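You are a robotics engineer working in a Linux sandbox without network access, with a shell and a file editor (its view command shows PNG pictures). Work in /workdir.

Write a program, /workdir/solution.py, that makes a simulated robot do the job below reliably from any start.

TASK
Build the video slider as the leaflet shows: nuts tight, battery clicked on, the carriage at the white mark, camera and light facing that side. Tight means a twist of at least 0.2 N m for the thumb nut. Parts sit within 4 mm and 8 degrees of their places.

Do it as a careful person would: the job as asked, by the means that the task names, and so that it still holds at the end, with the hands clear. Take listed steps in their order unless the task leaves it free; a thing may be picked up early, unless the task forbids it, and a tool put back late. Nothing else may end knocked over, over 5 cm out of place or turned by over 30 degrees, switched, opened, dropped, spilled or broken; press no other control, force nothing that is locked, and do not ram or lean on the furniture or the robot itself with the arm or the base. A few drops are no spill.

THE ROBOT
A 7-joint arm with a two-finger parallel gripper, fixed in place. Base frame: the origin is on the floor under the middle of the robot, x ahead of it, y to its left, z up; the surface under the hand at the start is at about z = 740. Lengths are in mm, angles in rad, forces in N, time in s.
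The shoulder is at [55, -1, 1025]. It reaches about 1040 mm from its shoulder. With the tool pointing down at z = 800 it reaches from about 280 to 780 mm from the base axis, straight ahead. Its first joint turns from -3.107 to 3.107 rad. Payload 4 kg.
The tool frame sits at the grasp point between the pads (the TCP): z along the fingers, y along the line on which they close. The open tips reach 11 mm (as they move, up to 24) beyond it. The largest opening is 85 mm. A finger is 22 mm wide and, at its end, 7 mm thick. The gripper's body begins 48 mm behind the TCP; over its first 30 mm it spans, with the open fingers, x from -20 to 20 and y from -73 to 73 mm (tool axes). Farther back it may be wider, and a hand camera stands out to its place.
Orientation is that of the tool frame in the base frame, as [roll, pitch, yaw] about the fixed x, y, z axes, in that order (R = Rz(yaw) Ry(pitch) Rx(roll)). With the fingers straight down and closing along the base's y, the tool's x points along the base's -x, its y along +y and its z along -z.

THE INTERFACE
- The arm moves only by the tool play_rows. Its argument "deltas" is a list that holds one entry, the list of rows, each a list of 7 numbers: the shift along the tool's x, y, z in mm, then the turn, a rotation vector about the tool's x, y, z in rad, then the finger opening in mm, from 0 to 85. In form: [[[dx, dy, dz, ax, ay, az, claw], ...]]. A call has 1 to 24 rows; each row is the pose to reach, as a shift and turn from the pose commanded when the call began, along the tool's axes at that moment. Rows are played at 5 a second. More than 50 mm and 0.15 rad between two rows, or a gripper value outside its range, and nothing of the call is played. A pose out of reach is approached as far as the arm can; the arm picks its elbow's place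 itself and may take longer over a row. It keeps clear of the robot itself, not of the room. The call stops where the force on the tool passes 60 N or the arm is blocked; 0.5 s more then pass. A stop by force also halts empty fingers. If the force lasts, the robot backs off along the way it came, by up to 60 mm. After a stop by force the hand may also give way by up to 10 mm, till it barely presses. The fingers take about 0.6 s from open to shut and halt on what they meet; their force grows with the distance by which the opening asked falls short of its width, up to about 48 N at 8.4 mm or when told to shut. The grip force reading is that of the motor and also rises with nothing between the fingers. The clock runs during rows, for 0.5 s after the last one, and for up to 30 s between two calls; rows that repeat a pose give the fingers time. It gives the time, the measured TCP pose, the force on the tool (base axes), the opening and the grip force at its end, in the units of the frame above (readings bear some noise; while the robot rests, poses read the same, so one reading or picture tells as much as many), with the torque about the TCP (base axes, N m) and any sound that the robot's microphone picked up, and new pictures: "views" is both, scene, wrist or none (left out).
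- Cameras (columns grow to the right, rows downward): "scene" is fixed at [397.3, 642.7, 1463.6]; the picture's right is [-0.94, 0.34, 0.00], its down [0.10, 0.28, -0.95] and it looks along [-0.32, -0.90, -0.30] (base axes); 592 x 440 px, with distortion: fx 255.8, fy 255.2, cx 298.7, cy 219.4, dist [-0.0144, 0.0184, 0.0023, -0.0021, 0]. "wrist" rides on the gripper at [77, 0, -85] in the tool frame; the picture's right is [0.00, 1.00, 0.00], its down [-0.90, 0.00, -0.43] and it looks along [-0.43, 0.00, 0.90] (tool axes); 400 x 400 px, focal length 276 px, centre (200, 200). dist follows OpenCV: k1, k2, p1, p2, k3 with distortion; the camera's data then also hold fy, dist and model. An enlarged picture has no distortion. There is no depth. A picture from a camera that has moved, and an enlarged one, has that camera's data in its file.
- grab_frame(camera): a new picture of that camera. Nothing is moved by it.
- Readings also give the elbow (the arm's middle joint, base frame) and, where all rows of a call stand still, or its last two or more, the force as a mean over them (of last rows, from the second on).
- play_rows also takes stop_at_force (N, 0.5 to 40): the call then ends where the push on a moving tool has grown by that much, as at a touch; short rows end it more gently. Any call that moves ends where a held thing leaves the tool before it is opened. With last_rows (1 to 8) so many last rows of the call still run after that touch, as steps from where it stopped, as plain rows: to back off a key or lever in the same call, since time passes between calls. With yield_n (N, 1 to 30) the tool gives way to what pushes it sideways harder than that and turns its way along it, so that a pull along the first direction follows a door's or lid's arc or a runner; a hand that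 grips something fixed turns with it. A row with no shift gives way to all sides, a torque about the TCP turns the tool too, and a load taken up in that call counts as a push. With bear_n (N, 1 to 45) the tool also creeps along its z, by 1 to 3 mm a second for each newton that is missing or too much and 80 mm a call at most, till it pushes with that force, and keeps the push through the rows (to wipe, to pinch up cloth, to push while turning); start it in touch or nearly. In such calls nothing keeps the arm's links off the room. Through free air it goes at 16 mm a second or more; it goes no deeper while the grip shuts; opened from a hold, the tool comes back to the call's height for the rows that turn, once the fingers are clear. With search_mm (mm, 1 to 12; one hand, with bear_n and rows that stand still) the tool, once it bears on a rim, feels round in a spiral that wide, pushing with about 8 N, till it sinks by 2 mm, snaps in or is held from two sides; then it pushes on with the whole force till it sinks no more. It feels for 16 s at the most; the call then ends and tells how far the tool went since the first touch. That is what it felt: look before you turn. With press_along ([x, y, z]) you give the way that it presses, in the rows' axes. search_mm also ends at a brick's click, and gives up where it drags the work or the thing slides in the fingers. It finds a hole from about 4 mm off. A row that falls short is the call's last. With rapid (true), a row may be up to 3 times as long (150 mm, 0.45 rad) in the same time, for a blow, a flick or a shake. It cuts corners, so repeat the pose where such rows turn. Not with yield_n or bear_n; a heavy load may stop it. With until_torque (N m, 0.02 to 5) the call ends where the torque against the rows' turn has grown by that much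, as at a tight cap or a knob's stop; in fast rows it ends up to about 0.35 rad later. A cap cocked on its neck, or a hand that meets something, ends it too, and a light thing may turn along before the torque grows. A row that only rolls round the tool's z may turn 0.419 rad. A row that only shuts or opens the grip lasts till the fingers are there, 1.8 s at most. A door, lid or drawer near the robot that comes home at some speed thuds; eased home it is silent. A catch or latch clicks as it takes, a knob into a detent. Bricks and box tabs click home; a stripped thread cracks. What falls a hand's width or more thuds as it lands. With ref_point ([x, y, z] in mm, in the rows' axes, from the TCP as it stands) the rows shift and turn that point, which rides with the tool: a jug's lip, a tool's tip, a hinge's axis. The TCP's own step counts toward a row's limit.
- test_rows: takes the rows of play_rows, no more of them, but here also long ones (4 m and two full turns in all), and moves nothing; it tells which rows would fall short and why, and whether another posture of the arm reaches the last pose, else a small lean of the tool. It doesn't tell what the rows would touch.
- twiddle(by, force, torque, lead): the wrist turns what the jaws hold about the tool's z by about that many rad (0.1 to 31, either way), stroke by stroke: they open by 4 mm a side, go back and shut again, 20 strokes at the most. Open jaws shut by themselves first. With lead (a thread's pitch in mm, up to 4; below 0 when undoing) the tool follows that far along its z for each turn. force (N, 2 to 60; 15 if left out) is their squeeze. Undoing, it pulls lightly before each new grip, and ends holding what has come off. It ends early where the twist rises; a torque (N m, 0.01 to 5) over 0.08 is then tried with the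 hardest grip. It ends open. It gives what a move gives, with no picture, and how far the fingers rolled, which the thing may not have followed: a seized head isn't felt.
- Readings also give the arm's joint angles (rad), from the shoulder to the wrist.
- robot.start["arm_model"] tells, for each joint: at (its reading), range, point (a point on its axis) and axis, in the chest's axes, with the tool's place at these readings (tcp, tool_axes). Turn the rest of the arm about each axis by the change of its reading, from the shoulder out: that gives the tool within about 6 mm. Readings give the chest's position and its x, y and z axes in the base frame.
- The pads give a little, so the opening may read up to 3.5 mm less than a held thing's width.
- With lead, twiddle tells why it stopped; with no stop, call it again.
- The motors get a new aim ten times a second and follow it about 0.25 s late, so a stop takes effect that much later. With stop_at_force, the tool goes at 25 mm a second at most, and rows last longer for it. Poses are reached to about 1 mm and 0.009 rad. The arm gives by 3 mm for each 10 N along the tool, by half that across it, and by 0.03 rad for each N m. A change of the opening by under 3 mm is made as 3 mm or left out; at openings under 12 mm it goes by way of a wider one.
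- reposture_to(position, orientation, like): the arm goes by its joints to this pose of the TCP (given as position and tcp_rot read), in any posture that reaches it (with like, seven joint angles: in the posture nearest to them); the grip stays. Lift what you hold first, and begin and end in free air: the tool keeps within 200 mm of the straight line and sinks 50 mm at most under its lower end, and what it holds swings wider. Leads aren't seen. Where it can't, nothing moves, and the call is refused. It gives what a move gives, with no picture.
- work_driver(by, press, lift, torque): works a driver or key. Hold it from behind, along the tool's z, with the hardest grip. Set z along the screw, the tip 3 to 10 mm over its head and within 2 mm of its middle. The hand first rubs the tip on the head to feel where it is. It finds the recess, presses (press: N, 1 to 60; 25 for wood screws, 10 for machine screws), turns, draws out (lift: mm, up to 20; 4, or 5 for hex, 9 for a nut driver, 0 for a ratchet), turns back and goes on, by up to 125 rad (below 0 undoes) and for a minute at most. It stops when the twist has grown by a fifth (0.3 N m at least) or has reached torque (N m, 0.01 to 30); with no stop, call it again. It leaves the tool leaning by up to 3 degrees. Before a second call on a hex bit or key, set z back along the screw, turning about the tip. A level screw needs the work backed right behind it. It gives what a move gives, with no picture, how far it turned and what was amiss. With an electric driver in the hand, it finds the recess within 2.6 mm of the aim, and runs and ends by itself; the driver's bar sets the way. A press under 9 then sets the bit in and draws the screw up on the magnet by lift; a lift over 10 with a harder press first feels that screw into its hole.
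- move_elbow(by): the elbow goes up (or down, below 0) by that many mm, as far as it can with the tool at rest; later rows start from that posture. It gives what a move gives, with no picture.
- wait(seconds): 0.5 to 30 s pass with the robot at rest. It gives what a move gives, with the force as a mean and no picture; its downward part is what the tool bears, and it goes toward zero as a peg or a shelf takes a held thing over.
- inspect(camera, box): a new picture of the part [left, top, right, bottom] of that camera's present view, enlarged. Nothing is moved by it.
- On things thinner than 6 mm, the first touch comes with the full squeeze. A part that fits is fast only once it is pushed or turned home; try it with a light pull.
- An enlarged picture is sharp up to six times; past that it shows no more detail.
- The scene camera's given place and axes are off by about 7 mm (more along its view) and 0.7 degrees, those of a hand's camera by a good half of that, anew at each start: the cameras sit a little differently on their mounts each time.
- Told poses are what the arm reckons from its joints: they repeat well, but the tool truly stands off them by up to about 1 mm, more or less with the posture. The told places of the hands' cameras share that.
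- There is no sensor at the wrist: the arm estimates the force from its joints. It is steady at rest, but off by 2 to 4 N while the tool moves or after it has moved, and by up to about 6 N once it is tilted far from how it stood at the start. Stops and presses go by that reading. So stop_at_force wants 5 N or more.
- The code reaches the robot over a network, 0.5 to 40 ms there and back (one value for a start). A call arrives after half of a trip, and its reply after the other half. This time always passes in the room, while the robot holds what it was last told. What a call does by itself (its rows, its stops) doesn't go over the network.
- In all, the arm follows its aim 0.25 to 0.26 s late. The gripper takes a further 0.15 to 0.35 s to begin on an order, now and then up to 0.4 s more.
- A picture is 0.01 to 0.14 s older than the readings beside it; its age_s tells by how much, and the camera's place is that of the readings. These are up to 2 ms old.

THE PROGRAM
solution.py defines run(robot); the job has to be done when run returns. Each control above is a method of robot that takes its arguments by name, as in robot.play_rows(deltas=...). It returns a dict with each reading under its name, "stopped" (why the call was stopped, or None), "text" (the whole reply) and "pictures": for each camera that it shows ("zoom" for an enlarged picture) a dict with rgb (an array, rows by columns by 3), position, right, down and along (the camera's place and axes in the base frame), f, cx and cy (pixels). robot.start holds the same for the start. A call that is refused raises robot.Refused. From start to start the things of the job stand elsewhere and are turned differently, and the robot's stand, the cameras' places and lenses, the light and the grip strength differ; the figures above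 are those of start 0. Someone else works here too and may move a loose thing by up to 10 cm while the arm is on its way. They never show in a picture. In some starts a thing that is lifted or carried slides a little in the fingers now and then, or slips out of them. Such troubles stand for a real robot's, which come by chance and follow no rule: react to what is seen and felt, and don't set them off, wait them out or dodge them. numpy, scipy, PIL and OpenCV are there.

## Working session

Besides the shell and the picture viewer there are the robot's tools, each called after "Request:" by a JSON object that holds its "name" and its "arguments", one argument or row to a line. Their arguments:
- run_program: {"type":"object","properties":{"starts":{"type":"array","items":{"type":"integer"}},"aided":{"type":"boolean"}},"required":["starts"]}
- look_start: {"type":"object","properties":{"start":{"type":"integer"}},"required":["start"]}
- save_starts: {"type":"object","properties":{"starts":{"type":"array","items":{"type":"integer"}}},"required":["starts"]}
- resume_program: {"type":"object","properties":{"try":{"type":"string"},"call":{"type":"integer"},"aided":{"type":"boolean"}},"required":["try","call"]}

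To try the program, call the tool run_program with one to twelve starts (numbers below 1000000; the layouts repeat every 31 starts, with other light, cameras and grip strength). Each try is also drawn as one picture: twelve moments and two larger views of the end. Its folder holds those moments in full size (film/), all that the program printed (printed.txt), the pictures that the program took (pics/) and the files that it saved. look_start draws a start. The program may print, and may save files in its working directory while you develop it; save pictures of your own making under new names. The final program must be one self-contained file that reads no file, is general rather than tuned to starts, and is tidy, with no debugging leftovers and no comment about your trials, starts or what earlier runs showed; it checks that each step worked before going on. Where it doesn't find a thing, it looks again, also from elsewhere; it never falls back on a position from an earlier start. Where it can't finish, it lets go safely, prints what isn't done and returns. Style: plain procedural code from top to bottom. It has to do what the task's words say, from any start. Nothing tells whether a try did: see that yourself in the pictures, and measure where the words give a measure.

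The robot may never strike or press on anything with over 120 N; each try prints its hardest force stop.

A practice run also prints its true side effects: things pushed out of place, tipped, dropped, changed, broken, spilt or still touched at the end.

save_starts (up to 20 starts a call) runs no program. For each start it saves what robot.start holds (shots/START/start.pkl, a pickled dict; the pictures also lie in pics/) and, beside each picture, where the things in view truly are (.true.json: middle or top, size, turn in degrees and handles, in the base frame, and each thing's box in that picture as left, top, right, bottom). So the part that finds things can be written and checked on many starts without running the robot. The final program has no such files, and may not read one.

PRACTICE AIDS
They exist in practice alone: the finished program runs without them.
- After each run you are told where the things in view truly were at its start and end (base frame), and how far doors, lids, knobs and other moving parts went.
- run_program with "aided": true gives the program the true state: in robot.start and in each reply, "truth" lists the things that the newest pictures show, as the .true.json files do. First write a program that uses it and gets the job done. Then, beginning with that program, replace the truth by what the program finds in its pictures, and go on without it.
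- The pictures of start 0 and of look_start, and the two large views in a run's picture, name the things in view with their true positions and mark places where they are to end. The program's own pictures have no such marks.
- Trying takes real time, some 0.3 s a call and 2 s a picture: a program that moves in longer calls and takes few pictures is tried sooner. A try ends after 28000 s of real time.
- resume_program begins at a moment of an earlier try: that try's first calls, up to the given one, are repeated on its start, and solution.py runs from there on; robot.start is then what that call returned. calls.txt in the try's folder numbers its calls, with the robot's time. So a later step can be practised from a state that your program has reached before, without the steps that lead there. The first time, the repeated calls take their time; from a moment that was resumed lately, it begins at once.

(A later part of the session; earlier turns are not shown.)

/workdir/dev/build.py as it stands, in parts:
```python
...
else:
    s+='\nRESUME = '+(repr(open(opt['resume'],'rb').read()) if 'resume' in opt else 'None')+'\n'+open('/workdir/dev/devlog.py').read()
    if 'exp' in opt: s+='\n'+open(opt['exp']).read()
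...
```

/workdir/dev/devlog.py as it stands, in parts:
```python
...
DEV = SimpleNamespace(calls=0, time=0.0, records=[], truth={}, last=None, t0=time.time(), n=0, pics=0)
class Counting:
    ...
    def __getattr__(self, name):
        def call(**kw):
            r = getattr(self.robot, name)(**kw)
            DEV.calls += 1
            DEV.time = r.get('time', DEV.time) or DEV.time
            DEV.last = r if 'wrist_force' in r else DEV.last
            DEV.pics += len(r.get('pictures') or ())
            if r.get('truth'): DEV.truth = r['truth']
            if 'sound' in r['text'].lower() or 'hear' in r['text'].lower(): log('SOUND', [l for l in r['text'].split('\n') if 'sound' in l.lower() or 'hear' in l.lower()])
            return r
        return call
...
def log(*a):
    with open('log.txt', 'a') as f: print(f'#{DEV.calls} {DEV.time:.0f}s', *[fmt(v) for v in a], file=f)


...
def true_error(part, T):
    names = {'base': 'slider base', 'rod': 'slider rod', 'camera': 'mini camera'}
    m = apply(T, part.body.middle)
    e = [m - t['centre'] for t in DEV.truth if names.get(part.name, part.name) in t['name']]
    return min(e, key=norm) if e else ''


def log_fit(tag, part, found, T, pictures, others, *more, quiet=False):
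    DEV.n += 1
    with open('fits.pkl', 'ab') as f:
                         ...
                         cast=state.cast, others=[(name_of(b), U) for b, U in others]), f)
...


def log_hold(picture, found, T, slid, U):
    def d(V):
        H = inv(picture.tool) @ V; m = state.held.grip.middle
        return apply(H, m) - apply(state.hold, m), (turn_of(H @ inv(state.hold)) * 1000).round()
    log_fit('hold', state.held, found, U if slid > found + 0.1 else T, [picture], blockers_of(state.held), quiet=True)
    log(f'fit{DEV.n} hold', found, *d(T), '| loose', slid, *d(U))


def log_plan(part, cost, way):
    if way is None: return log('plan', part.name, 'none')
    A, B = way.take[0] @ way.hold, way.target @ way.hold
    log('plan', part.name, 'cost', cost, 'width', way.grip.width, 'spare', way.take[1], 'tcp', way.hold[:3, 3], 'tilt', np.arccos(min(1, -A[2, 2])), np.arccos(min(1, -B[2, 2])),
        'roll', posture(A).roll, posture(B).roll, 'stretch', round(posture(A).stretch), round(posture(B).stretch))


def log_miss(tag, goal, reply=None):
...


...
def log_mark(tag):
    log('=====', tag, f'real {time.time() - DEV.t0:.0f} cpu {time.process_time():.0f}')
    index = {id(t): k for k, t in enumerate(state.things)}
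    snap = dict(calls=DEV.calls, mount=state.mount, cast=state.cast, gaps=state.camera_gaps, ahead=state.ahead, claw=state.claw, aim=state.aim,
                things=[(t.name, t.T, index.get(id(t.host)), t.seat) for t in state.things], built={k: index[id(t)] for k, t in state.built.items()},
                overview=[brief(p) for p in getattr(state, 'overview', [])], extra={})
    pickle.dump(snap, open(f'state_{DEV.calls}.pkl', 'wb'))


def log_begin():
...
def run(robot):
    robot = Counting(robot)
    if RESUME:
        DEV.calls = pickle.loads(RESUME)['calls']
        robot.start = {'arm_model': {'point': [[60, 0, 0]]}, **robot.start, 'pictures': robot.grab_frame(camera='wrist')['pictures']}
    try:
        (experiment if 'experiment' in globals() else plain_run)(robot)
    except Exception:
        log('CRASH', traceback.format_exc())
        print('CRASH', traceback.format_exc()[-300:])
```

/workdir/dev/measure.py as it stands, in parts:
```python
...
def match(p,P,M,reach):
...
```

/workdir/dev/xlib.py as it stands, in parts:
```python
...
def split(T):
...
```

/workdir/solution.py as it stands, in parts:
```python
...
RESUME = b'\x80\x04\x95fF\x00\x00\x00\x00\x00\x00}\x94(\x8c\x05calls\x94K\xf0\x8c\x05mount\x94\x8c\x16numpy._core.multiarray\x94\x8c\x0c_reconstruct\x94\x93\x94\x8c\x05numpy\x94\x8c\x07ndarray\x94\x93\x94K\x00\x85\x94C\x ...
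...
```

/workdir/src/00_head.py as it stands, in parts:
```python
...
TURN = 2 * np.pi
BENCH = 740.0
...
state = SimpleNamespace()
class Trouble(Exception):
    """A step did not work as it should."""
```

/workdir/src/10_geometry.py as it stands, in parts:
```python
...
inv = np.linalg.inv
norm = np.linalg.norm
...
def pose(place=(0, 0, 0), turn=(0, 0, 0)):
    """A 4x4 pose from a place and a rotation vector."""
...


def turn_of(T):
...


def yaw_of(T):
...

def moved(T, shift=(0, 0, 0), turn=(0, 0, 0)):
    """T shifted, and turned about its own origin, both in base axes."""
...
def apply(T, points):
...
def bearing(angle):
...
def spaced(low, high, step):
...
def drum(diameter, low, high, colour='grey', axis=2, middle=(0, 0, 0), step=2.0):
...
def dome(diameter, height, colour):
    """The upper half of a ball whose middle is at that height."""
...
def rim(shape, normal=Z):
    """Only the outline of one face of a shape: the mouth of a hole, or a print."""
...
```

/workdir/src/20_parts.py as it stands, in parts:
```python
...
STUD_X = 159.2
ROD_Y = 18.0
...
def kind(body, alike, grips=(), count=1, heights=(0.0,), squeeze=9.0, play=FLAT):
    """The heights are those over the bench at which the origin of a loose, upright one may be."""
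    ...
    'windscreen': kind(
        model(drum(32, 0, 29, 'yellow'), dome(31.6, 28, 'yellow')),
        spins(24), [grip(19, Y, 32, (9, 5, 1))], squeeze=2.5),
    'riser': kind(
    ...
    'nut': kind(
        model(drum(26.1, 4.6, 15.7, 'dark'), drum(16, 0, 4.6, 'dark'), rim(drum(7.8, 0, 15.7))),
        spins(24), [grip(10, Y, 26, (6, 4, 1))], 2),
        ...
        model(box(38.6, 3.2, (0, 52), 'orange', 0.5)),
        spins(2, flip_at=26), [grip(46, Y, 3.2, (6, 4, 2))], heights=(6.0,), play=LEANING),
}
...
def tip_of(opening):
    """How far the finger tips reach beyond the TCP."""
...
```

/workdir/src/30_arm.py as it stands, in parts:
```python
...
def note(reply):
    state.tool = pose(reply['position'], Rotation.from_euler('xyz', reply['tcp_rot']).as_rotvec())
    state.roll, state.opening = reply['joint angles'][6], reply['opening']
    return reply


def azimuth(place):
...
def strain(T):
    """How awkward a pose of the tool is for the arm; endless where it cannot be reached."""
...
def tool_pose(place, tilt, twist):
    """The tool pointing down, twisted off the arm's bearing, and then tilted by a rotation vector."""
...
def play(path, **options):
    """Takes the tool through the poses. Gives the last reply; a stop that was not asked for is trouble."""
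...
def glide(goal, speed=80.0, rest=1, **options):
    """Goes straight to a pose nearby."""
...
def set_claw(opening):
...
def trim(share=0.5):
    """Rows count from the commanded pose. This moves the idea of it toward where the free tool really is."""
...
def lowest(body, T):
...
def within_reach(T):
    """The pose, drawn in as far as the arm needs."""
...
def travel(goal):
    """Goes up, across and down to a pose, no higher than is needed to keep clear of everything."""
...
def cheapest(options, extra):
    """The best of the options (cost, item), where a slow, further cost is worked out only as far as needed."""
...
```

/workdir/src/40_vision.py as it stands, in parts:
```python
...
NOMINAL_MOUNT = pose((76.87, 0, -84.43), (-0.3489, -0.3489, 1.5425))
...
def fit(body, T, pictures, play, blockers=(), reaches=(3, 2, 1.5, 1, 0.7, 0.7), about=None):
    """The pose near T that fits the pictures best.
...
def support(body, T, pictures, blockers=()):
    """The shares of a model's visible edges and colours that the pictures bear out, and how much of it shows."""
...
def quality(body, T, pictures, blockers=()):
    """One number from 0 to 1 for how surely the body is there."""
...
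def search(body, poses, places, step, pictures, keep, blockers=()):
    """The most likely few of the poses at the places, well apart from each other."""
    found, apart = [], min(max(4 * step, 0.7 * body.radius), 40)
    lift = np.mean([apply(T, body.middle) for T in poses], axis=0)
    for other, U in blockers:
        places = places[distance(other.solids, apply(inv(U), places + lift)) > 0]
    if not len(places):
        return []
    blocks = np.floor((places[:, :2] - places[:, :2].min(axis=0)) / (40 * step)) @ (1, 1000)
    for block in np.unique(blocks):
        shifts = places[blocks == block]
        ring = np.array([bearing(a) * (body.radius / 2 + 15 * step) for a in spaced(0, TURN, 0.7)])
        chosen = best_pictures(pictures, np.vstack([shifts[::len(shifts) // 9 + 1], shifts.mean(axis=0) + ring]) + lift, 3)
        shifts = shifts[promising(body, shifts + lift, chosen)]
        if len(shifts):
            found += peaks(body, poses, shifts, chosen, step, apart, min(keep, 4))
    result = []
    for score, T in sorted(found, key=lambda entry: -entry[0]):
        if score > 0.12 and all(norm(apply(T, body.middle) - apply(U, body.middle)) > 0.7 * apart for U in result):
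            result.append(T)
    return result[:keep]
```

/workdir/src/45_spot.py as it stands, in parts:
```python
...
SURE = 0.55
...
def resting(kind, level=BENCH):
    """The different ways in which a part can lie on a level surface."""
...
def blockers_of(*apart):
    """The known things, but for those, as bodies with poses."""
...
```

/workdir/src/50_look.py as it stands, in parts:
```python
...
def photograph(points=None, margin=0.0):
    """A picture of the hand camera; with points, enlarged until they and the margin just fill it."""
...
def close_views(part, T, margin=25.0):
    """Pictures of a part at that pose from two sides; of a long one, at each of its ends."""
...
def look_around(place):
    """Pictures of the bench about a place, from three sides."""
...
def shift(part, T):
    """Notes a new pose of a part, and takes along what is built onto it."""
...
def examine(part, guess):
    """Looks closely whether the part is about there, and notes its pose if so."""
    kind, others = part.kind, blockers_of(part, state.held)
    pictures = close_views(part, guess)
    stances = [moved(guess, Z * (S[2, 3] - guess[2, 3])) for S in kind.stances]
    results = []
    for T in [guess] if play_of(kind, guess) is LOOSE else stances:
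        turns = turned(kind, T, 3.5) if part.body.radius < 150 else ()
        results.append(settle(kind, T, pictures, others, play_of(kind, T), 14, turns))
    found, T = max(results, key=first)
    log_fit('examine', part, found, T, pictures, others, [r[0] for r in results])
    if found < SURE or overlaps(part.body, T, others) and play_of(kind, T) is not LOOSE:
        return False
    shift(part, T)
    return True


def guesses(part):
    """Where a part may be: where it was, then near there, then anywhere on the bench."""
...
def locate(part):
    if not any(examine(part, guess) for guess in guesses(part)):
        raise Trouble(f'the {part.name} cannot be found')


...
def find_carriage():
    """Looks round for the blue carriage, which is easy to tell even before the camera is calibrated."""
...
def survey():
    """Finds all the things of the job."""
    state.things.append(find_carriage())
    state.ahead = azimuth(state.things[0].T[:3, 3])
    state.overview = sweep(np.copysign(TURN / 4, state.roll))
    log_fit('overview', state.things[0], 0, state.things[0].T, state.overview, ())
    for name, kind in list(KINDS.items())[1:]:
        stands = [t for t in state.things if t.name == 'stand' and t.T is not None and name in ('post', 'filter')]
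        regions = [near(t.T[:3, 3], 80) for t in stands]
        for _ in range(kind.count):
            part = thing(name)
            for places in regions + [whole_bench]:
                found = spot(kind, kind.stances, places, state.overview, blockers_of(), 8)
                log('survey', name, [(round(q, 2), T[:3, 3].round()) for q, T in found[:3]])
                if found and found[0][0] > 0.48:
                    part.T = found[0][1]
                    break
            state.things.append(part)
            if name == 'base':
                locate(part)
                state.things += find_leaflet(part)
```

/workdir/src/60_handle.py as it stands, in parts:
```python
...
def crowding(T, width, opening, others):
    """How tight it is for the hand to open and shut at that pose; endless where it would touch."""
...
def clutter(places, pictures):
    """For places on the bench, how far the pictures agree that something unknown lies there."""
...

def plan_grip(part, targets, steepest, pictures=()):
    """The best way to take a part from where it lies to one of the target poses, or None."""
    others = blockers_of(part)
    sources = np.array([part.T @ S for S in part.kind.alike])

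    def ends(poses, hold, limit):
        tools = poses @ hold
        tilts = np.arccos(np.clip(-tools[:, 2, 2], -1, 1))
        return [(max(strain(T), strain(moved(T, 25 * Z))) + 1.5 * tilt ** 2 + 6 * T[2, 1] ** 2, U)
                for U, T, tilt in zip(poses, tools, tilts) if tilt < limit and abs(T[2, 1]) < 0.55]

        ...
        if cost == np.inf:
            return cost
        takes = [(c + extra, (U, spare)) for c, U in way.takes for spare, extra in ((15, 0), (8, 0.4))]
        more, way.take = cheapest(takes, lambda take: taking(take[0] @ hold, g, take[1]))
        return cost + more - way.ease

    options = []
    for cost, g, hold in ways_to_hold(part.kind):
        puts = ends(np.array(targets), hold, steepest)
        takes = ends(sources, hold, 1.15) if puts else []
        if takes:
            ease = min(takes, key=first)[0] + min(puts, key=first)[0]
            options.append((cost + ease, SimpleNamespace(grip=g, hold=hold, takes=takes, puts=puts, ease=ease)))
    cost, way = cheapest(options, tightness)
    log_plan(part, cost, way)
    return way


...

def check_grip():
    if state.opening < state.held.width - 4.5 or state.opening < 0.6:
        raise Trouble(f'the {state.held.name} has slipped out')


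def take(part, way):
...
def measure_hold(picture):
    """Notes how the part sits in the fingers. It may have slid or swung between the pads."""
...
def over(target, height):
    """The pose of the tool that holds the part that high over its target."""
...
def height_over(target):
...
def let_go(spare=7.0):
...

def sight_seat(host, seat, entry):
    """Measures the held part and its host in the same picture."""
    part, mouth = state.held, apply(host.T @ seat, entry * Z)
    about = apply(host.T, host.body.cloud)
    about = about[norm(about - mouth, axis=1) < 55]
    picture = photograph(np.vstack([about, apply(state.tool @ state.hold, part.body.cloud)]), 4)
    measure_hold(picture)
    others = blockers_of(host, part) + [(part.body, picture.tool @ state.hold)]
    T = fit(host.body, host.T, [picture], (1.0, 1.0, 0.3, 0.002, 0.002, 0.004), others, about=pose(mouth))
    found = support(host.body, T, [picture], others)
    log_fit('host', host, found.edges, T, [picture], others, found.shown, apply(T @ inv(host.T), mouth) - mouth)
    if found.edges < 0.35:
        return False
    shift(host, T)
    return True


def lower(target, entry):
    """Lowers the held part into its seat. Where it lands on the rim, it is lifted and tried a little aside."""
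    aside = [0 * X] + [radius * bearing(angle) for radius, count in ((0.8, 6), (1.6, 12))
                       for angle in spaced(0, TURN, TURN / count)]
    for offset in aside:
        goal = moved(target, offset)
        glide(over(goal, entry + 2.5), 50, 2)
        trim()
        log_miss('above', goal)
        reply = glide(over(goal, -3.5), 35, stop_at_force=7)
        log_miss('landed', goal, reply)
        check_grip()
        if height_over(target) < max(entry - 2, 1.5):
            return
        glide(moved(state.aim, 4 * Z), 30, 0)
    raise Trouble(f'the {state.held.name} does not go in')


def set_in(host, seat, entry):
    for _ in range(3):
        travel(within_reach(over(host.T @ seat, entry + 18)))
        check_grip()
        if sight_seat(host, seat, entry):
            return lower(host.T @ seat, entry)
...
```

View /workdir/tmp/a.png

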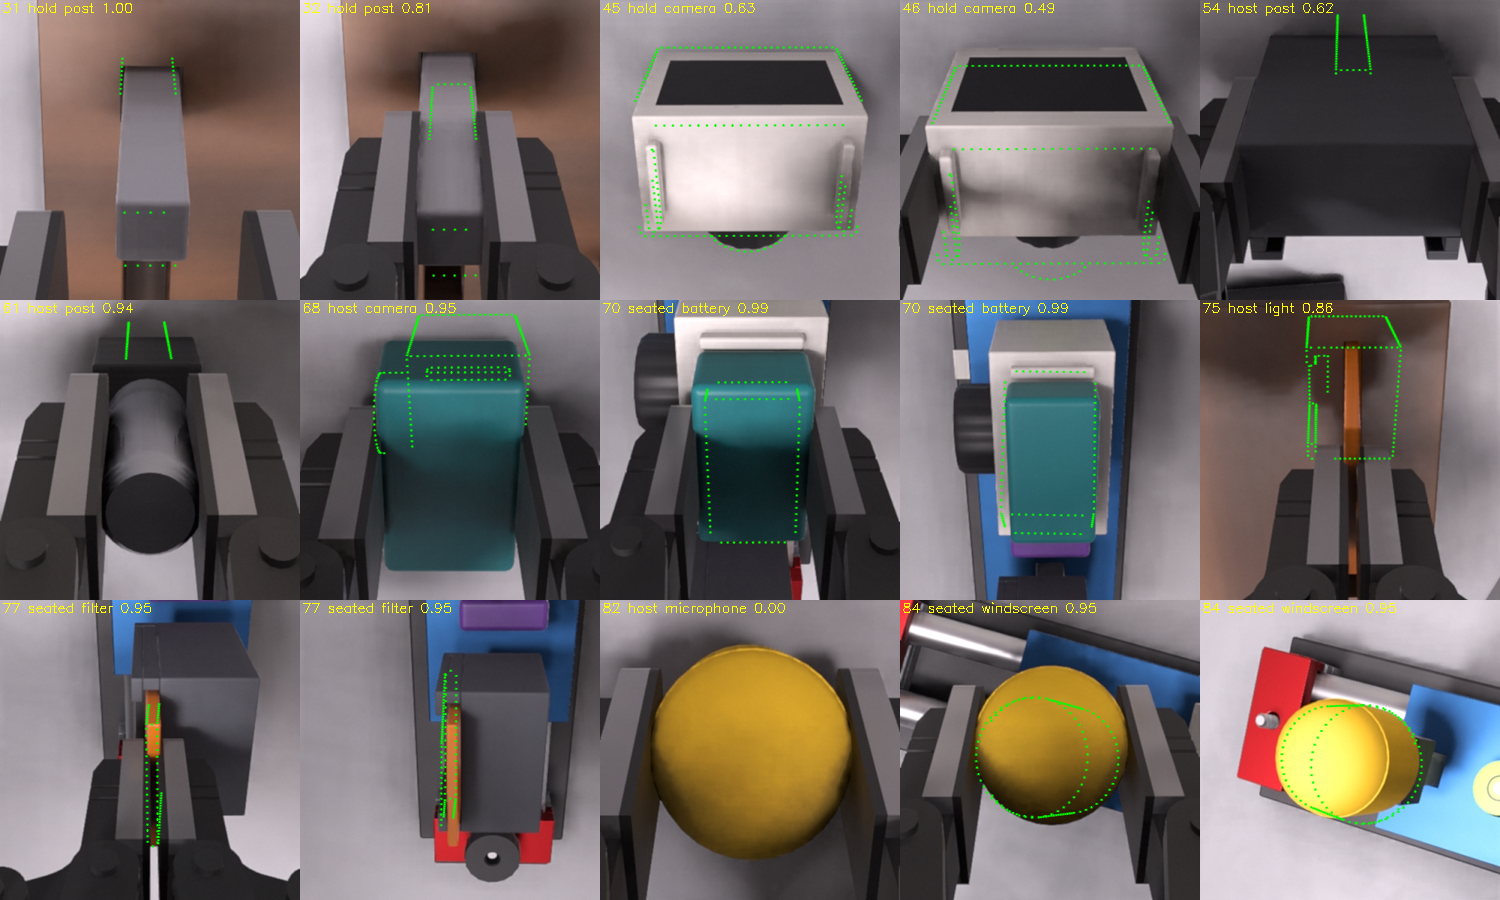

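```bash
cd /workdir && python3 - <<'E'
import re
def sub(path, a, b, cnt=1):
    s=open(path).read(); assert a in s, (path,a); open(path,'w').write(s.replace(a,b) if cnt==0 else s.replace(a,b,cnt))
sub('dev/devlog.py',"        DEV.calls = pickle.loads(RESUME)['calls']\n","        DEV.calls = pickle.loads(RESUME)['calls']; DEV.pics = len(robot.start.get('pictures') or ())\n")
sub('dev/devlog.py',"'| loose', slid, *d(U))","'| loose', slid, *d(U), 'true', tool_error(picture))")
sub('dev/devlog.py',"def log_plan(","""def tool_error(picture):
    e = true_error(state.held, picture.tool @ state.hold)
    return e if isinstance(e, str) else (-e @ picture.tool[:3, :3]).round(1)


def log_plan(""")
sub('dev/devlog.py',"log('SOUND', [l for l in r['text'].split('\\n') if 'sound' in l.lower() or 'hear' in l.lower()])","log('SOUND', {k: v for k, v in r.items() if 'sound' in k or 'hear' in k} or r['text'])")
sub('src/30_arm.py',"    state.roll, state.opening = reply['joint angles'][6], reply['opening']\n","    state.roll, state.opening = reply['joint angles'][6], reply['opening']\n    state.clicked |= 'click' in reply['text']\n")
sub('src/20_parts.py',"squeeze=2.5","squeeze=5.0")
sub('src/20_parts.py',"drum(32, 0, 29, 'yellow'), dome(31.6, 28, 'yellow')","drum(32, 0, 30.4, 'yellow'), dome(31.6, 29.4, 'yellow')")
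sub('src/20_parts.py',"heights=(6.0,)","heights=(8.5,)")
sub('src/20_parts.py',"drum(26.1, 4.6, 15.7, 'dark'), drum(16, 0, 4.6, 'dark'), rim(drum(7.8, 0, 15.7))","drum(26.1, 5, 16.2, 'dark'), drum(16, 0, 5, 'dark'), rim(drum(7.8, 0, 16.2))")
# looking
sub('src/50_look.py','''    """Looks closely whether the part is about there, and notes its pose if so."""''','''    """Looks closely whether the part is about there. If so, notes its pose and gives the pictures."""''')
sub('src/50_look.py',"""        return False
    shift(part, T)
    return True


def guesses""","""        return []
    shift(part, T)
    return pictures


def guesses""")
sub('src/50_look.py',"""    if not any(examine(part, guess) for guess in guesses(part)):
        raise Trouble(f'the {part.name} cannot be found')
""","""    for guess in guesses(part):
        pictures = examine(part, guess)
        if pictures:
            return pictures
    raise Trouble(f'the {part.name} cannot be found')
""")
s=open('src/50_look.py').read()
s+='''    feet = np.vstack([apply(T, body.cloud)[:, :2] for body, T in blockers_of()])
    state.work_area = cv2.convexHull(feet.astype(np.float32))[:, 0]
'''
open('src/50_look.py','w').write(s)
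sub('dev/devlog.py',"extra={})","extra={k: getattr(state, k) for k in ('work_area', 'home') if hasattr(state, k)})")

s=open('src/60_handle.py').read()
s=s.replace("def plan_grip(part, targets, steepest, pictures=()):","def plan_grip(part, targets, lift, steepest, pictures):")
s=s.replace("def ends(poses, hold, limit):","def ends(poses, hold, limit, lift):").replace("strain(moved(T, 25 * Z))","strain(moved(T, lift * Z))")
s=s.replace("ends(np.array(targets), hold, steepest)","ends(np.array(targets), hold, steepest, lift)").replace("ends(sources, hold, 1.15)","ends(sources, hold, 1.15, 25)")
s=s[:s.index("def sight_seat(")]+'''def sight_seat(host, seat, entry):
    """Measures the held part and its host in the same picture. Tells whether the host may still be there."""
    part, mouth = state.held, (host.T @ seat)[:3, 3] + entry * Z
    about = apply(host.T, host.body.cloud)
    about = about[norm(about - mouth, axis=1) < 55]
    picture = photograph(np.vstack([about, apply(state.tool @ state.hold, part.body.cloud)]), 4)
    measure_hold(picture)
    others = blockers_of(host, part) + [(part.body, picture.tool @ state.hold)]
    T = fit(host.body, host.T, [picture], (0.7, 0.7, 0.1, 0.001, 0.001, 0.004), others, about=pose(mouth))
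    found = support(host.body, T, [picture], others)
    log_fit('host', host, found.edges, T, [picture], others, found.shown, apply(T @ inv(host.T), mouth) - mouth)
    if found.shown > 0.05 and found.edges > 0.35:
        shift(host, T)
    return found.shown < 0.1 or found.edges > 0.35


def lower(target, entry):
    """Lowers the held part into its seat. Where it lands on the rim, it is lifted and tried a little aside."""
    aside = [0 * X] + [radius * bearing(angle) for radius, count in ((0.9, 6), (1.8, 12))
                       for angle in spaced(0, TURN, TURN / count)]
    for offset in aside:
        goal = moved(target, offset)
        glide(over(goal, entry + 2.5), 50, 2)
        trim()
        log_miss('above', goal)
        glide(over(goal, entry - 4), 12, stop_at_force=12)
        log_miss('landed', goal)
        before = entry
        while height_over(target) < before - 1.2:
            before = height_over(target)
            glide(over(goal, -2.5), 35, stop_at_force=14)
            log_miss('pushed', goal)
            check_grip()
            if height_over(target) < 2:
                return
        check_grip()
        glide(moved(state.aim, (over(goal, entry + 2.5) - state.aim)[2, 3] * Z), 30, 0)
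    raise Trouble(f'the {state.held.name} does not go in')


def set_in(host, seat, turn, entry):
    """Takes the held part to its seat on the host. turn is the one of its like poses that it goes in with."""
    for _ in range(3):
        travel(within_reach(over(host.T @ seat @ turn, entry + 18)))
        check_grip()
        if sight_seat(host, seat, entry):
            lower(host.T @ seat @ turn, entry)
            return let_go()
        locate(host)
    raise Trouble(f'the {host.name} does not show clearly')


def free_spots(count=3, cell=4.0):
    """The roomiest places on the bench among the things of the job, within easy reach."""
    middle = state.shoulder * (1, 1, 0) + 480 * bearing(state.ahead) + BENCH * Z
    line = np.arange(-220, 220, cell)
    places = middle + np.array(np.meshgrid(line, line, [0.0])).reshape(3, -1).T
    free = np.zeros((len(line), len(line)), np.uint8)
    cv2.fillConvexPoly(free, np.round((state.work_area - places[0, :2]) / cell).astype(np.int32), 1)
    taken = clutter(places, look_around(middle)) > 0.45
    for body, T in blockers_of(state.held):
        outline = cv2.convexHull(np.round((apply(T, body.cloud) - places[0])[:, :2] / cell).astype(np.int32))
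        cv2.fillConvexPoly(free, outline, 0)
    space = cell * cv2.distanceTransform(np.pad(free & ~taken.reshape(free.shape), 1), cv2.DIST_L2, 5)[1:-1, 1:-1]
    merit = np.minimum(space.ravel(), 80) - 0.1 * abs(norm((places - state.shoulder)[:, :2], axis=1) - 500)
    spots = []
    for _ in range(count):
        spots.append(places[merit.argmax()])
        log('spot', spots[-1], space.ravel()[merit.argmax()])
        merit[norm(places - spots[-1], axis=1) < 30] = -np.inf
    return spots


def poses_on_bench(part, stances):
    return [pose(spot * (1, 1, 0), angle * Z) @ pose(-apply(stance, part.body.middle) * (1, 1, 0)) @ stance
            for spot in free_spots() for stance in stances for angle in state.ahead + np.arange(12) * TURN / 12]


def set_down(target):
    travel(within_reach(over(target, 20)))
    check_grip()
    glide(over(target, -3), 15, stop_at_force=7)
    let_go()
'''
open('src/60_handle.py','w').write(s)

open('src/70_job.py','w').write('''

# ---------------------------------------------------------------- nuts and the battery

def twist_after(angle):
    """Turns the tool clockwise, and reads the twist against it."""
    return play([state.aim @ pose(turn=angle * Z)] * 3)['torque'][2]


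def reach_round(nut):
    """Puts the open fingers round a nut on its stud, with room for the wrist to turn."""
    set_claw(40)
    travel(tool_pose(nut.T[:3, 3] + (4.5 + tip_of(26)) * Z, (0, 0, 0), 1.5))


def tighten(nut):
    """Runs a nut down its stud, then turns it on in small steps until the twist is well over what is asked."""
    for _ in range(3):
        reach_round(nut)
        set_claw(22)
        glide(moved(state.aim, -1.2 * Z))
        for _ in range(5):
            reply = note(state.robot.twiddle(by=16, lead=1.0, torque=0.35))
            state.aim, state.claw = state.tool, state.opening
            log('twiddle', reply['fingers rolled'], reply['stopped'], state.tool[:3, 3] - nut.T[:3, 3])
            if reply['stopped']:
                break
        if not in_seat(nut, moved(nut.seat, -THREAD * Z)):
            continue
        reach_round(nut)
        free = np.mean([twist_after(0.1) for _ in range(4)])
        set_claw(0)
        twists = [0.0]
        while len(twists) < 14 and np.mean(twists[-2:]) < 1.9 * TIGHT:
            twists.append(twist_after(0.12) - free)
        log('twists', free, twists)
        set_claw(40)
        glide(moved(state.aim, 25 * Z), 50, 0)
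        if np.sort(twists)[-2] > 1.3 * TIGHT:
            return
    raise Trouble('the nut does not get tight')


def click_on(battery):
    """Presses on the battery with the shut finger tips, harder and harder until it clicks."""
    if state.clicked:
        return
    top = apply(battery.T, battery.body.high[2] * Z)
    lean = np.cross(bearing(azimuth(top)), Z)
    poses = [(tilt, tool_pose(top, tilt * lean, yaw_of(battery.T) - azimuth(top) + half) @ pose(-tip_of(0) * Z))
             for tilt in (0, 0.1, 0.2, 0.3) for half in (0, np.pi)]
    touch = min(((strain(moved(T, 15 * Z)) + 8 * tilt, T) for tilt, T in poses), key=first)[1]
    set_claw(0)
    travel(moved(touch, 15 * Z))
    for depth in np.arange(1, 20, 1.5):
        force = glide(moved(touch, -depth * Z), 20)['wrist_force']
        log('press', depth, force, state.tool[2, 3] - touch[2, 3])
        if state.clicked or norm(force) > 50:
            break
    glide(moved(touch, 15 * Z), 30)
    if not state.clicked:
        battery.host = None
        raise Trouble('the battery does not click')


# ---------------------------------------------------------------- the job

TIGHT = 0.2
THREAD = 6.5


def step(name, host, place, entry, finish=None):
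    """A part, what it goes onto, its seat there, how far over the seat they first meet, and what makes it fast."""
    return SimpleNamespace(name=name, host=host, seat=pose(place), entry=entry, finish=finish)


STEPS = {
    'right saddle': step('saddle', 'base', (STUD_X, 0, 12.3), 48.2),
    'left saddle': step('saddle', 'base', (-STUD_X, 0, 12.3), 48.2),
    'back rod': step('rod', 'base', (0, ROD_Y, 32.6), 13),
    'front rod': step('rod', 'base', (0, -ROD_Y, 32.6), 13),
    'right clamp': step('clamp', 'base', (STUD_X, 0, 33.8), 26.7),
    'left clamp': step('clamp', 'base', (-STUD_X, 0, 33.8), 26.7),
    'right nut': step('nut', 'base', (STUD_X, 0, 49.2 + THREAD), 4.8, tighten),
    'left nut': step('nut', 'base', (-STUD_X, 0, 49.2 + THREAD), 4.8, tighten),
    'carriage': step('carriage', 'base', (0, 0, 34.3), 6),
    'level': step('level', 'carriage', (-48, 0, 21.2), 4.2),
    'riser': step('riser', 'carriage', (0, 0, 17.9), 7.5),
    'drive': step('drive', 'carriage', (46, 0, 10), 15.4),
    'left post': step('post', 'carriage', (-80, 0, 9.9), 15.5),
    'right post': step('post', 'carriage', (80, 0, 9.9), 15.5),
    'camera': step('camera', 'riser', (0, 0, 24.4), 7.6),
    'light': step('light', 'right post', (0, 0, 54.1), 15.9),
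    'microphone': step('microphone', 'left post', (0, 0, 54.3), 15.7),
    'battery': step('battery', 'camera', (0, 0, 44.5), 3, click_on),
    'filter': step('filter', 'light', (0, -15.2, 8), 35.8),
    'windscreen': step('windscreen', 'microphone', (0, 0, 29.6), 30.2),
}


def named(name):
    return [t for t in state.things if t.name == name]


def in_seat(part, seat):
    """Looks from two sides whether a part sits in that seat of its host, and notes its pose."""
    host, others = part.host, blockers_of(part)
    pictures = close_views(part, host.T @ seat)
    H = fit(host.body, host.T, pictures, (1, 1, 0.1, 0.001, 0.001, 0.005), blockers_of(host))
    if quality(host.body, H, pictures, blockers_of(host)) > SURE:
        shift(host, H)
    wanted = host.T @ seat
    T = fit(part.body, wanted, pictures, (3, 3, 3, 0.02, 0.02, 0.05), others)
    found, error = quality(part.body, T, pictures, others), inv(wanted) @ T
    log_fit('seated', part, found, T, pictures, others, error[:3, 3], (turn_of(error) * 1000).round())
    if found < SURE:
        return False
    part.T = T
    if norm(apply(error, part.body.middle) - part.body.middle) > 2.6 or norm(turn_of(error)) > 0.1:
        return False
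    part.T = fit(part.body, wanted, pictures, (2, 2, 0.2, 0.001, 0.001, 0.03), others)
    return True


def fetch(part, targets, lift):
    """Takes a part so that it can go to one of the targets, and gives that target.

    A part that lies too far off or on its side is first stood on a free spot of the bench.
    """
    stances = resting(part.kind)
    for _ in range(4):
        pictures = locate(part)
        way = plan_grip(part, targets, lift, 0.6, pictures)
        if way:
            take(part, way)
            return way.target
        spots = poses_on_bench(part, stances)
        upright = [T for T in spots if T[2, 2] > 0.9]
        sideways = [T for T in spots if abs(T[2, 2]) < 0.1]
        way = plan_grip(part, upright, 20, 1.15, pictures) or plan_grip(part, sideways, 20, 1.15, pictures)
        if not way:
            break
        take(part, way)
        set_down(way.target)
    raise Trouble(f'the {part.name} cannot be gripped')


def build_in(part, job):
    host = state.built[job.host]
    if part.host is None:
        target = fetch(part, [host.T @ job.seat @ S for S in part.kind.alike], job.entry + 10)
        state.clicked = False
        set_in(host, job.seat, inv(host.T @ job.seat) @ target, job.entry)
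        part.host, part.seat = host, job.seat
        if not in_seat(part, job.seat):
            part.host = None
            raise Trouble(f'the {part.name} does not sit in its place')
    if job.finish:
        job.finish(part)


def free_hand():
    """After trouble: stands what the hand still holds on the bench, or notes where it fell."""
    part = state.held
    if part:
        play([state.aim] * 3)
    if part and not gripping():
        part.T, state.held = state.tool @ state.hold, None
        part.T = moved(part.T, (BENCH - lowest(part.body, part.T)) * Z)
    elif part:
        glide(within_reach(moved(state.aim, 20 * Z)), 40, 0)
        poses = [T @ S for T in poses_on_bench(part, resting(part.kind)[:1]) for S in part.kind.alike]
        options = [(strain(over(T, 0)) + 3 * over(T, 0)[2, 2], T) for T in poses]
        target = cheapest(options, lambda T: crowding(over(T, 0), part.width, part.width + 7, blockers_of(part)))[1]
        set_down(min(options, key=first)[1] if target is None else target)


def insist(action, *arguments, tries=5):
    """Tries an action until it works; tells whether it did."""
    for _ in range(tries):
        try:
            free_hand()
            action(*arguments)
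            return True
        except (Trouble, state.robot.Refused) as trouble:
            print(f'Trouble: {trouble}.')
            log('TROUBLE', trouble)
    return False


def withdraw():
    travel(state.home)


def begin(robot):
    start = robot.start
    chest = np.array(start['chest position']), np.array(start['chest axes'])
    vars(state).update(robot=robot, lens=start['pictures']['wrist'], mount=NOMINAL_MOUNT, camera_gaps=[],
                       cast=np.ones(3, np.float32), things=[], built={}, held=None, hold=None, claw=85.0, clicked=False,
                       shoulder=chest[0] + np.array([*start['arm_model']['point'][0][:2], 0]) @ chest[1])
    note(start)
    state.aim = state.home = state.tool
    log_begin()


def run(robot):
    begin(robot)
    if state.things or insist(survey, tries=2):
        state.built['base'] = named('base')[0]
        for title, job in STEPS.items():
            if title in state.built:
                continue
            log_mark(title)
            part = min((t for t in named(job.name) if t.host is None), key=lambda t: t.T is None)
            if not insist(build_in, part, job):
                break
            state.built[title] = part
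    log_mark('end')
    insist(withdraw)
    missing = [title for title in STEPS if title not in state.built]
    print('Not done: ' + ', '.join(missing) + '.' if missing else 'The slider is built.')
''')
sub('src/60_handle.py',"""def check_grip():
    if state.opening < state.held.width - 4.5 or state.opening < 0.6:
""","""def gripping():
    return state.opening > max(state.held.width - 4, 0.6)


def check_grip():
    if not gripping():
""")
sub('src/50_look.py',"    state.things.append(find_carriage())\n","    state.things.clear()\n    state.things.append(find_carriage())\n")
E
cat > dev/sum.py <<'E'
"""sum.py RUN : one line per step and start"""
import sys,glob,re
for d in sorted(glob.glob(f'/workdir/runs/{int(sys.argv[1]):03d}_*'),key=lambda d:int(d.split('start')[1])):
    try: L=open(d+'/log.txt').read().split('\n')
    except FileNotFoundError: print(d,'no log'); continue
    out=[]; cur=None; n=0; notes=[]
    def flush():
        if cur and (n>1 or notes): out.append(f"  {cur}: "+(f'{n} taps ' if n>1 else '')+' | '.join(notes))
    for l in L:
        w=l.split(' ',2)
        if len(w)<3: continue
        t=w[2]
        if t.startswith('====='): flush(); cur=w[0]+' '+t[6:].split(' real')[0]; n=0; notes=[]; last=l
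        elif t.startswith('above'): n+=1
        elif t.startswith(('TROUBLE','CRASH','SOUND','spot ')): notes.append(w[0]+' '+t[:110]); cur=cur or 'survey'
        elif t.startswith('twists'):
            v=[float(x) for x in re.findall(r'-?\d+\.\d+',t)][1:]
            if sum(v[-2:])/2<0.38: notes.append(t)
        else:
            m=re.match(r'(fit\d+) (seated|examine) (\w+) q (\S+)',t)
            if m and float(m[4])<0.68: notes.append(' '.join(m.groups()))
    flush()
    try: p=open(d+'/printed.txt').read().strip().split('\n')[-1][:60]
    except FileNotFoundError: p='(running)'
    print(d.split('/')[-1],p,'|',last if cur and cur!='survey' else ''); print('\n'.join(out))
E
python3 dev/build.py
```

```text
1796 lines
```

Request:
{"name": "run_program", "arguments": {
  "starts": [1,2,3,7],
  "aided": true
}}

```text
start 1: the program ran to its end; ended at 1797 s after 795 calls; force stops 0; side effects: none; picture: runs/016_start1/film.png
truly, at the start (base frame, mm): slider base middle [451.0, 414.0, 770.0], turned 133.0 degrees; rod saddle middle [205.0, 437.0, 750.0], turned 29.0 degrees; slider rod middle [268.0, 234.0, 759.0], turned -45.0 degrees; rod clamp middle [163.0, 511.0, 748.0], turned 131.0 degrees; rod saddle middle [106.0, 397.0, 750.0], turned -91.0 degrees; slider rod middle [302.0, 268.0, 759.0], turned -45.0 degrees; rod clamp middle [290.0, 603.0, 748.0], turned -142.0 degrees; carriage middle [404.0, 287.0, 753.0], turned -37.0 degrees; bubble level middle [411.0, 664.0, 748.0], turned -105.0 degrees; camera riser middle [307.0, 441.0, 756.0], turned -54.0 degrees; mini camera middle [607.0, 203.0, 764.0], turned 163.0 degrees; accessory post middle [543.0, 80.0, 780.0], turned -54.0 degrees; accessory post middle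 [582.0, 27.0, 780.0], turned -54.0 degrees; memory drive middle [623.0, -18.0, 766.0], turned 151.0 degrees; microphone middle [761.0, 191.0, 770.0], turned -135.0 degrees; windscreen middle [727.0, 112.0, 761.0], turned -81.0 degrees
truly, at the end (base frame, mm): slider base middle [451.0, 414.0, 770.0], turned 133.0 degrees; rod saddle middle [342.0, 530.0, 762.0], turned 133.0 degrees; slider rod middle [437.0, 402.0, 772.0], turned 133.0 degrees; rod clamp middle [342.0, 529.0, 780.0], turned -49.0 degrees; rod saddle middle [560.0, 298.0, 762.0], turned -47.0 degrees; slider rod middle [464.0, 426.0, 772.0], turned 133.0 degrees; rod clamp middle [560.0, 299.0, 780.0], turned -48.0 degrees; carriage middle [452.0, 414.0, 787.0], turned 133.0 degrees; bubble level middle [485.0, 380.0, 803.0], turned -69.0 degrees; camera riser middle [452.0, 414.0, 808.0], turned -137.0 degrees; mini camera middle [457.0, 419.0, 840.0], turned 133.0 degrees; accessory post middle [507.0, 356.0, 819.0], turned -46.0 degrees; accessory post middle [396.0, 473.0, 819.0], turned -46.0 degrees; memory drive middle [420.0, 448.0, 810.0], turned 134.0 degrees; microphone middle [507.0, 357.0, 868.0], turned 134.0 degrees; windscreen middle [727.0, 112.0, 761.0], turned -81.0 degrees
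Trouble: the rod is no longer where it was.
Trouble: the rod is no longer where it was.
Trouble: the battery does not go in.
Trouble: the battery is no longer where it was.
Trouble: the battery is no longer where it was.
Trouble: the battery is no longer where it was.
Trouble: the battery is no longer where it was.
Not done: battery, filter, windscreen.

start 2: the program ran to its end; ended at 1936 s after 935 calls; force stops 0; side effects: slider battery is still touched; picture: runs/016_start2/film.png
truly, at the start (base frame, mm): slider base middle [468.0, -450.0, 770.0], turned -133.0 degrees; rod saddle middle [490.0, -251.0, 750.0], turned 172.0 degrees; slider rod middle [269.0, -264.0, 747.0], turned -135.0 degrees; rod clamp middle [628.0, -145.0, 748.0], turned 39.0 degrees; rod saddle middle [524.0, -109.0, 750.0], turned -40.0 degrees; slider rod middle [344.0, -309.0, 759.0], turned -135.0 degrees; rod clamp middle [719.0, -319.0, 748.0], turned 99.0 degrees; carriage middle [385.0, -379.0, 753.0], turned -127.0 degrees; bubble level middle [437.0, -120.0, 748.0], turned 61.0 degrees; camera riser middle [569.0, -189.0, 756.0], turned 113.0 degrees; mini camera middle [326.0, -654.0, 764.0], turned -114.0 degrees; accessory post middle [185.0, -502.0, 780.0], turned -134.0 degrees; accessory post middle [140.0, -549.0, 780.0], turned -134.0 degrees; memory drive middle [171.0, -646.0, 766.0], turned 160.0 degrees; microphone middle [415.0, -642.0, 770.0], turned 31.0 degrees; windscreen middle [265.0, -712.0, 761.0], turned 44.0 degrees
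truly, at the end (base frame, mm): slider base middle [469.0, -450.0, 770.0], turned -133.0 degrees; rod saddle middle [577.0, -333.0, 762.0], turned -133.0 degrees; slider rod middle [482.0, -463.0, 772.0], turned -133.0 degrees; rod clamp middle [361.0, -568.0, 780.0], turned -133.0 degrees; rod saddle middle [361.0, -568.0, 762.0], turned 47.0 degrees; slider rod middle [456.0, -438.0, 772.0], turned -133.0 degrees; rod clamp middle [576.0, -334.0, 780.0], turned -134.0 degrees; carriage middle [470.0, -451.0, 787.0], turned -133.0 degrees; bubble level middle [503.0, -415.0, 803.0], turned 21.0 degrees; camera riser middle [470.0, -451.0, 808.0], turned 47.0 degrees; mini camera middle [509.0, -231.0, 764.0], turned -20.0 degrees; accessory post middle [415.0, -510.0, 819.0], turned 137.0 degrees; memory drive middle [438.0, -485.0, 810.0], turned -133.0 degrees; microphone middle [524.0, -392.0, 868.0], turned 48.0 degrees; windscreen middle [265.0, -712.0, 761.0], turned 44.0 degrees; cube light middle [413.0, -507.0, 860.0], turned -134.0 degrees
Trouble: the battery does not click.
Trouble: the camera cannot be found.
Trouble: the arm fell short of its aim.
Trouble: the arm fell short of its aim.
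Trouble: the arm fell short of its aim.
Trouble: the arm fell short of its aim.
Trouble: the arm fell short of its aim.
Trouble: the arm fell short of its aim.
Trouble: the arm fell short of its aim.
Trouble: the arm fell short of its aim.
Not done: battery, filter, windscreen.

start 3: the program ran to its end; ended at 1901 s after 802 calls; force stops 0; side effects: none; picture: runs/016_start3/film.png
truly, at the start (base frame, mm): slider base middle [450.0, -388.0, 770.0], turned -136.0 degrees; rod saddle middle [485.0, -75.0, 750.0], turned -159.0 degrees; slider rod middle [297.0, -160.0, 747.0], turned -133.0 degrees; rod clamp middle [747.0, -147.0, 748.0], turned 41.0 degrees; rod saddle middle [595.0, -192.0, 750.0], turned 67.0 degrees; slider rod middle [347.0, -244.0, 759.0], turned -132.0 degrees; rod clamp middle [621.0, -110.0, 748.0], turned -133.0 degrees; carriage middle [402.0, -296.0, 753.0], turned -135.0 degrees; bubble level middle [516.0, -152.0, 748.0], turned -52.0 degrees; camera riser middle [550.0, 32.0, 756.0], turned 143.0 degrees; mini camera middle [251.0, -571.0, 764.0], turned -149.0 degrees; accessory post middle [144.0, -459.0, 780.0], turned -146.0 degrees; accessory post middle [90.0, -495.0, 780.0], turned -146.0 degrees; memory drive middle [410.0, -563.0, 766.0], turned -162.0 degrees; microphone middle [205.0, -628.0, 770.0], turned -114.0 degrees; windscreen middle [392.0, -634.0, 761.0], turned -174.0 degrees
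truly, at the end (base frame, mm): slider base middle [450.0, -388.0, 770.0], turned -136.0 degrees; rod saddle middle [565.0, -277.0, 762.0], turned 44.0 degrees; slider rod middle [463.0, -401.0, 772.0], turned -136.0 degrees; rod clamp middle [336.0, -499.0, 780.0], turned -137.0 degrees; slider rod middle [438.0, -375.0, 772.0], turned 44.0 degrees; rod clamp middle [565.0, -277.0, 780.0], turned 43.0 degrees; carriage middle [451.0, -389.0, 787.0], turned -136.0 degrees; bubble level middle [486.0, -356.0, 803.0], turned -172.0 degrees; mini camera middle [446.0, -385.0, 840.0], turned -136.0 degrees; accessory post middle [509.0, -333.0, 819.0], turned -46.0 degrees; accessory post middle [394.0, -445.0, 819.0], turned 44.0 degrees; memory drive middle [418.0, -421.0, 810.0], turned -136.0 degrees; microphone middle [509.0, -333.0, 868.0], turned -45.0 degrees; windscreen middle [392.0, -634.0, 761.0], turned -174.0 degrees; cube light middle [392.0, -442.0, 860.0], turned -136.0 degrees; colour filter middle [57.0, -446.0, 773.0], turned -146.0 degrees
Trouble: the rod is no longer where it was.
Trouble: the rod is no longer where it was.
Trouble: the battery does not click.
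Trouble: the battery does not click.
Trouble: the battery does not click.
Trouble: the battery does not click.
Trouble: the battery does not click.
Not done: battery, filter, windscreen.

start 7: the program ran to its end; ended at 1461 s after 922 calls; force stops 0; side effects: none; picture: runs/016_start7/film.png
truly, at the start (base frame, mm): slider base middle [509.0, -474.0, 770.0], turned -135.0 degrees; rod saddle middle [525.0, -131.0, 750.0], turned -150.0 degrees; slider rod middle [338.0, -299.0, 759.0], turned -133.0 degrees; rod clamp middle [608.0, -186.0, 748.0], turned -144.0 degrees; rod saddle middle [618.0, -115.0, 750.0], turned -155.0 degrees; slider rod middle [373.0, -332.0, 759.0], turned -133.0 degrees; rod clamp middle [583.0, -238.0, 748.0], turned 51.0 degrees; carriage middle [490.0, -338.0, 753.0], turned -129.0 degrees; bubble level middle [709.0, -213.0, 748.0], turned -70.0 degrees; camera riser middle [768.0, -423.0, 756.0], turned -149.0 degrees; mini camera middle [323.0, -643.0, 764.0], turned -116.0 degrees; accessory post middle [206.0, -546.0, 780.0], turned -135.0 degrees; accessory post middle [160.0, -592.0, 780.0], turned -135.0 degrees; memory drive middle [216.0, -747.0, 766.0], turned 155.0 degrees; microphone middle [369.0, -838.0, 770.0], turned -1.0 degrees; windscreen middle [312.0, -508.0, 761.0], turned 174.0 degrees
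truly, at the end (base frame, mm): slider base middle [509.0, -474.0, 770.0], turned -135.0 degrees; rod saddle middle [397.0, -587.0, 762.0], turned -135.0 degrees; slider rod middle [497.0, -461.0, 772.0], turned 45.0 degrees; rod clamp middle [397.0, -586.0, 781.0], turned -135.0 degrees; rod saddle middle [622.0, -361.0, 762.0], turned 45.0 degrees; slider rod middle [522.0, -487.0, 772.0], turned -135.0 degrees; rod clamp middle [518.0, -180.0, 748.0], turned 142.0 degrees; carriage middle [490.0, -338.0, 753.0], turned -129.0 degrees; bubble level middle [709.0, -213.0, 748.0], turned -70.0 degrees; camera riser middle [768.0, -423.0, 756.0], turned -149.0 degrees; mini camera middle [323.0, -643.0, 764.0], turned -116.0 degrees; accessory post middle [206.0, -546.0, 780.0], turned -135.0 degrees; accessory post middle [160.0, -592.0, 780.0], turned -135.0 degrees; memory drive middle [216.0, -747.0, 766.0], turned 155.0 degrees; microphone middle [369.0, -838.0, 770.0], turned -1.0 degrees; windscreen middle [312.0, -508.0, 761.0], turned 174.0 degrees
Trouble: the clamp does not go in.
Trouble: the clamp does not go in.
Trouble: the base cannot be found.
Trouble: the clamp does not go in.
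Trouble: the base cannot be found.
Not done: left clamp, right nut, left nut, carriage, level, riser, drive, left post, right post, camera, light, microphone, battery, filter, windscreen.
```

```bash
cd /workdir && python3 dev/sum.py 16
```

```text
016_start1 Not done: battery, filter, windscreen. | #793 1790s ===== end real 2089 cpu 113
  #170 front rod: #184 TROUBLE the rod is no longer where it was | #195 TROUBLE the rod is no longer where it was
  #499 right post: 2 taps fit94 examine post 0.24 | fit95 examine post 0.11
  #666 battery: 19 taps #738 TROUBLE the battery does not go in | #752 spot [332.22 356.02 740] 80.79 | #752 spot [356.22 332.02 740] 81.59 | #752 spot [384.22 304.02 740] 80.79 | #766 TROUBLE the battery is no longer where it was | #775 TROUBLE the battery is no longer where it was | #784 TROUBLE the battery is no longer where it was | #793 TROUBLE the battery is no longer where it was
016_start2 Not done: battery, filter, windscreen. | #896 1883s ===== end real 2269 cpu 163
  #371 level: 3 taps 
  #600 microphone: 4 taps 
  #632 battery: #670 SOUND {'heard': 'snap'} | #671 TROUBLE the battery does not click | fit127 examine camera 0.13 | fit128 examine camera 0.31 | fit129 examine camera 0.33 | fit130 examine camera 0.24 | fit131 examine camera 0.14 | fit132 examine camera 0.32 | fit133 examine camera 0.42 | fit134 examine camera 0.06 | fit135 examine camera 0.11 | #862 TROUBLE the camera cannot be found | #877 spot [508.26 -220.64 740] 75.94 | #877 spot [292.26 -468.64 740] 68.79 | #877 spot [360.26 -404.64 740] 65.56 | #878 TROUBLE the arm fell short of its aim | #881 TROUBLE the arm fell short of its aim | #895 spot [508.26 -220.64 740] 75.94 | #895 spot [420.26 -332.64 740] 69.53 | #895 spot [292.26 -472.64 740] 70.30 | #896 TROUBLE the arm fell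 short of its aim
  #896 end: #899 TROUBLE the arm fell short of its aim | #913 spot [508.26 -220.64 740] 75.94 | #913 spot [416.26 -332.64 740] 72.00 | #913 spot [288.26 -468.64 740] 68.00 | #914 TROUBLE the arm fell short of its aim | #917 TROUBLE the arm fell short of its aim | #931 spot [512.26 -224.64 740] 77.54 | #931 spot [292.26 -472.64 740] 69.53 | #931 spot [416.26 -328.64 740] 67.11 | #932 SOUND {'heard': 'pop'} | #932 TROUBLE the arm fell short of its aim | #935 TROUBLE the arm fell short of its aim
016_start3 Not done: battery, filter, windscreen. | #801 1898s ===== end real 2140 cpu 88
  #135 back rod: #152 TROUBLE the rod is no longer where it was
  #186 front rod: #200 TROUBLE the rod is no longer where it was
  #600 battery: 5 taps #643 TROUBLE the battery does not click | #683 TROUBLE the battery does not click | #721 TROUBLE the battery does not click | #761 TROUBLE the battery does not click | #801 TROUBLE the battery does not click
016_start7 Not done: left clamp, right nut, left nut, carriage, level,  | #902 1428s ===== end real 2116 cpu 211
  #221 left clamp: 57 taps #292 TROUBLE the clamp does not go in | #306 spot [573.16 -172.81 740] 80.73 | #306 spot [541.16 -168.81 740] 70.30 | #306 spot [589.16 -200.81 740] 65.56 | #380 TROUBLE the clamp does not go in | #394 spot [569.16 -172.81 740] 81.50 | #394 spot [537.16 -172.81 740] 70.39 | #394 spot [589.16 -196.81 740] 68.00 | fit56 examine base 0.16 | fit57 examine base 0.09 | fit58 examine base 0.36 | fit59 examine base 0.17 | #594 TROUBLE the base cannot be found | #609 spot [585.16 -180.81 740] 71.94 | #609 spot [585.16 -148.81 740] 60.79 | #609 spot [597.16 -208.81 740] 59.94 | #687 TROUBLE the clamp does not go in | #701 spot [573.16 -172.81 740] 81.50 | #701 spot [541.16 -172.81 740] 72.80 | #701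 spot [589.16 -200.81 740] 66.34 | fit71 examine base 0.32 | fit72 examine base 0.16 | fit73 examine base 0.11 | fit74 examine base 0.18 | #902 TROUBLE the base cannot be found
  #902 end: #916 spot [577.16 -172.81 740] 80.00 | #916 spot [545.16 -168.81 740] 72.71 | #916 spot [517.16 -180.81 740] 61.51
```

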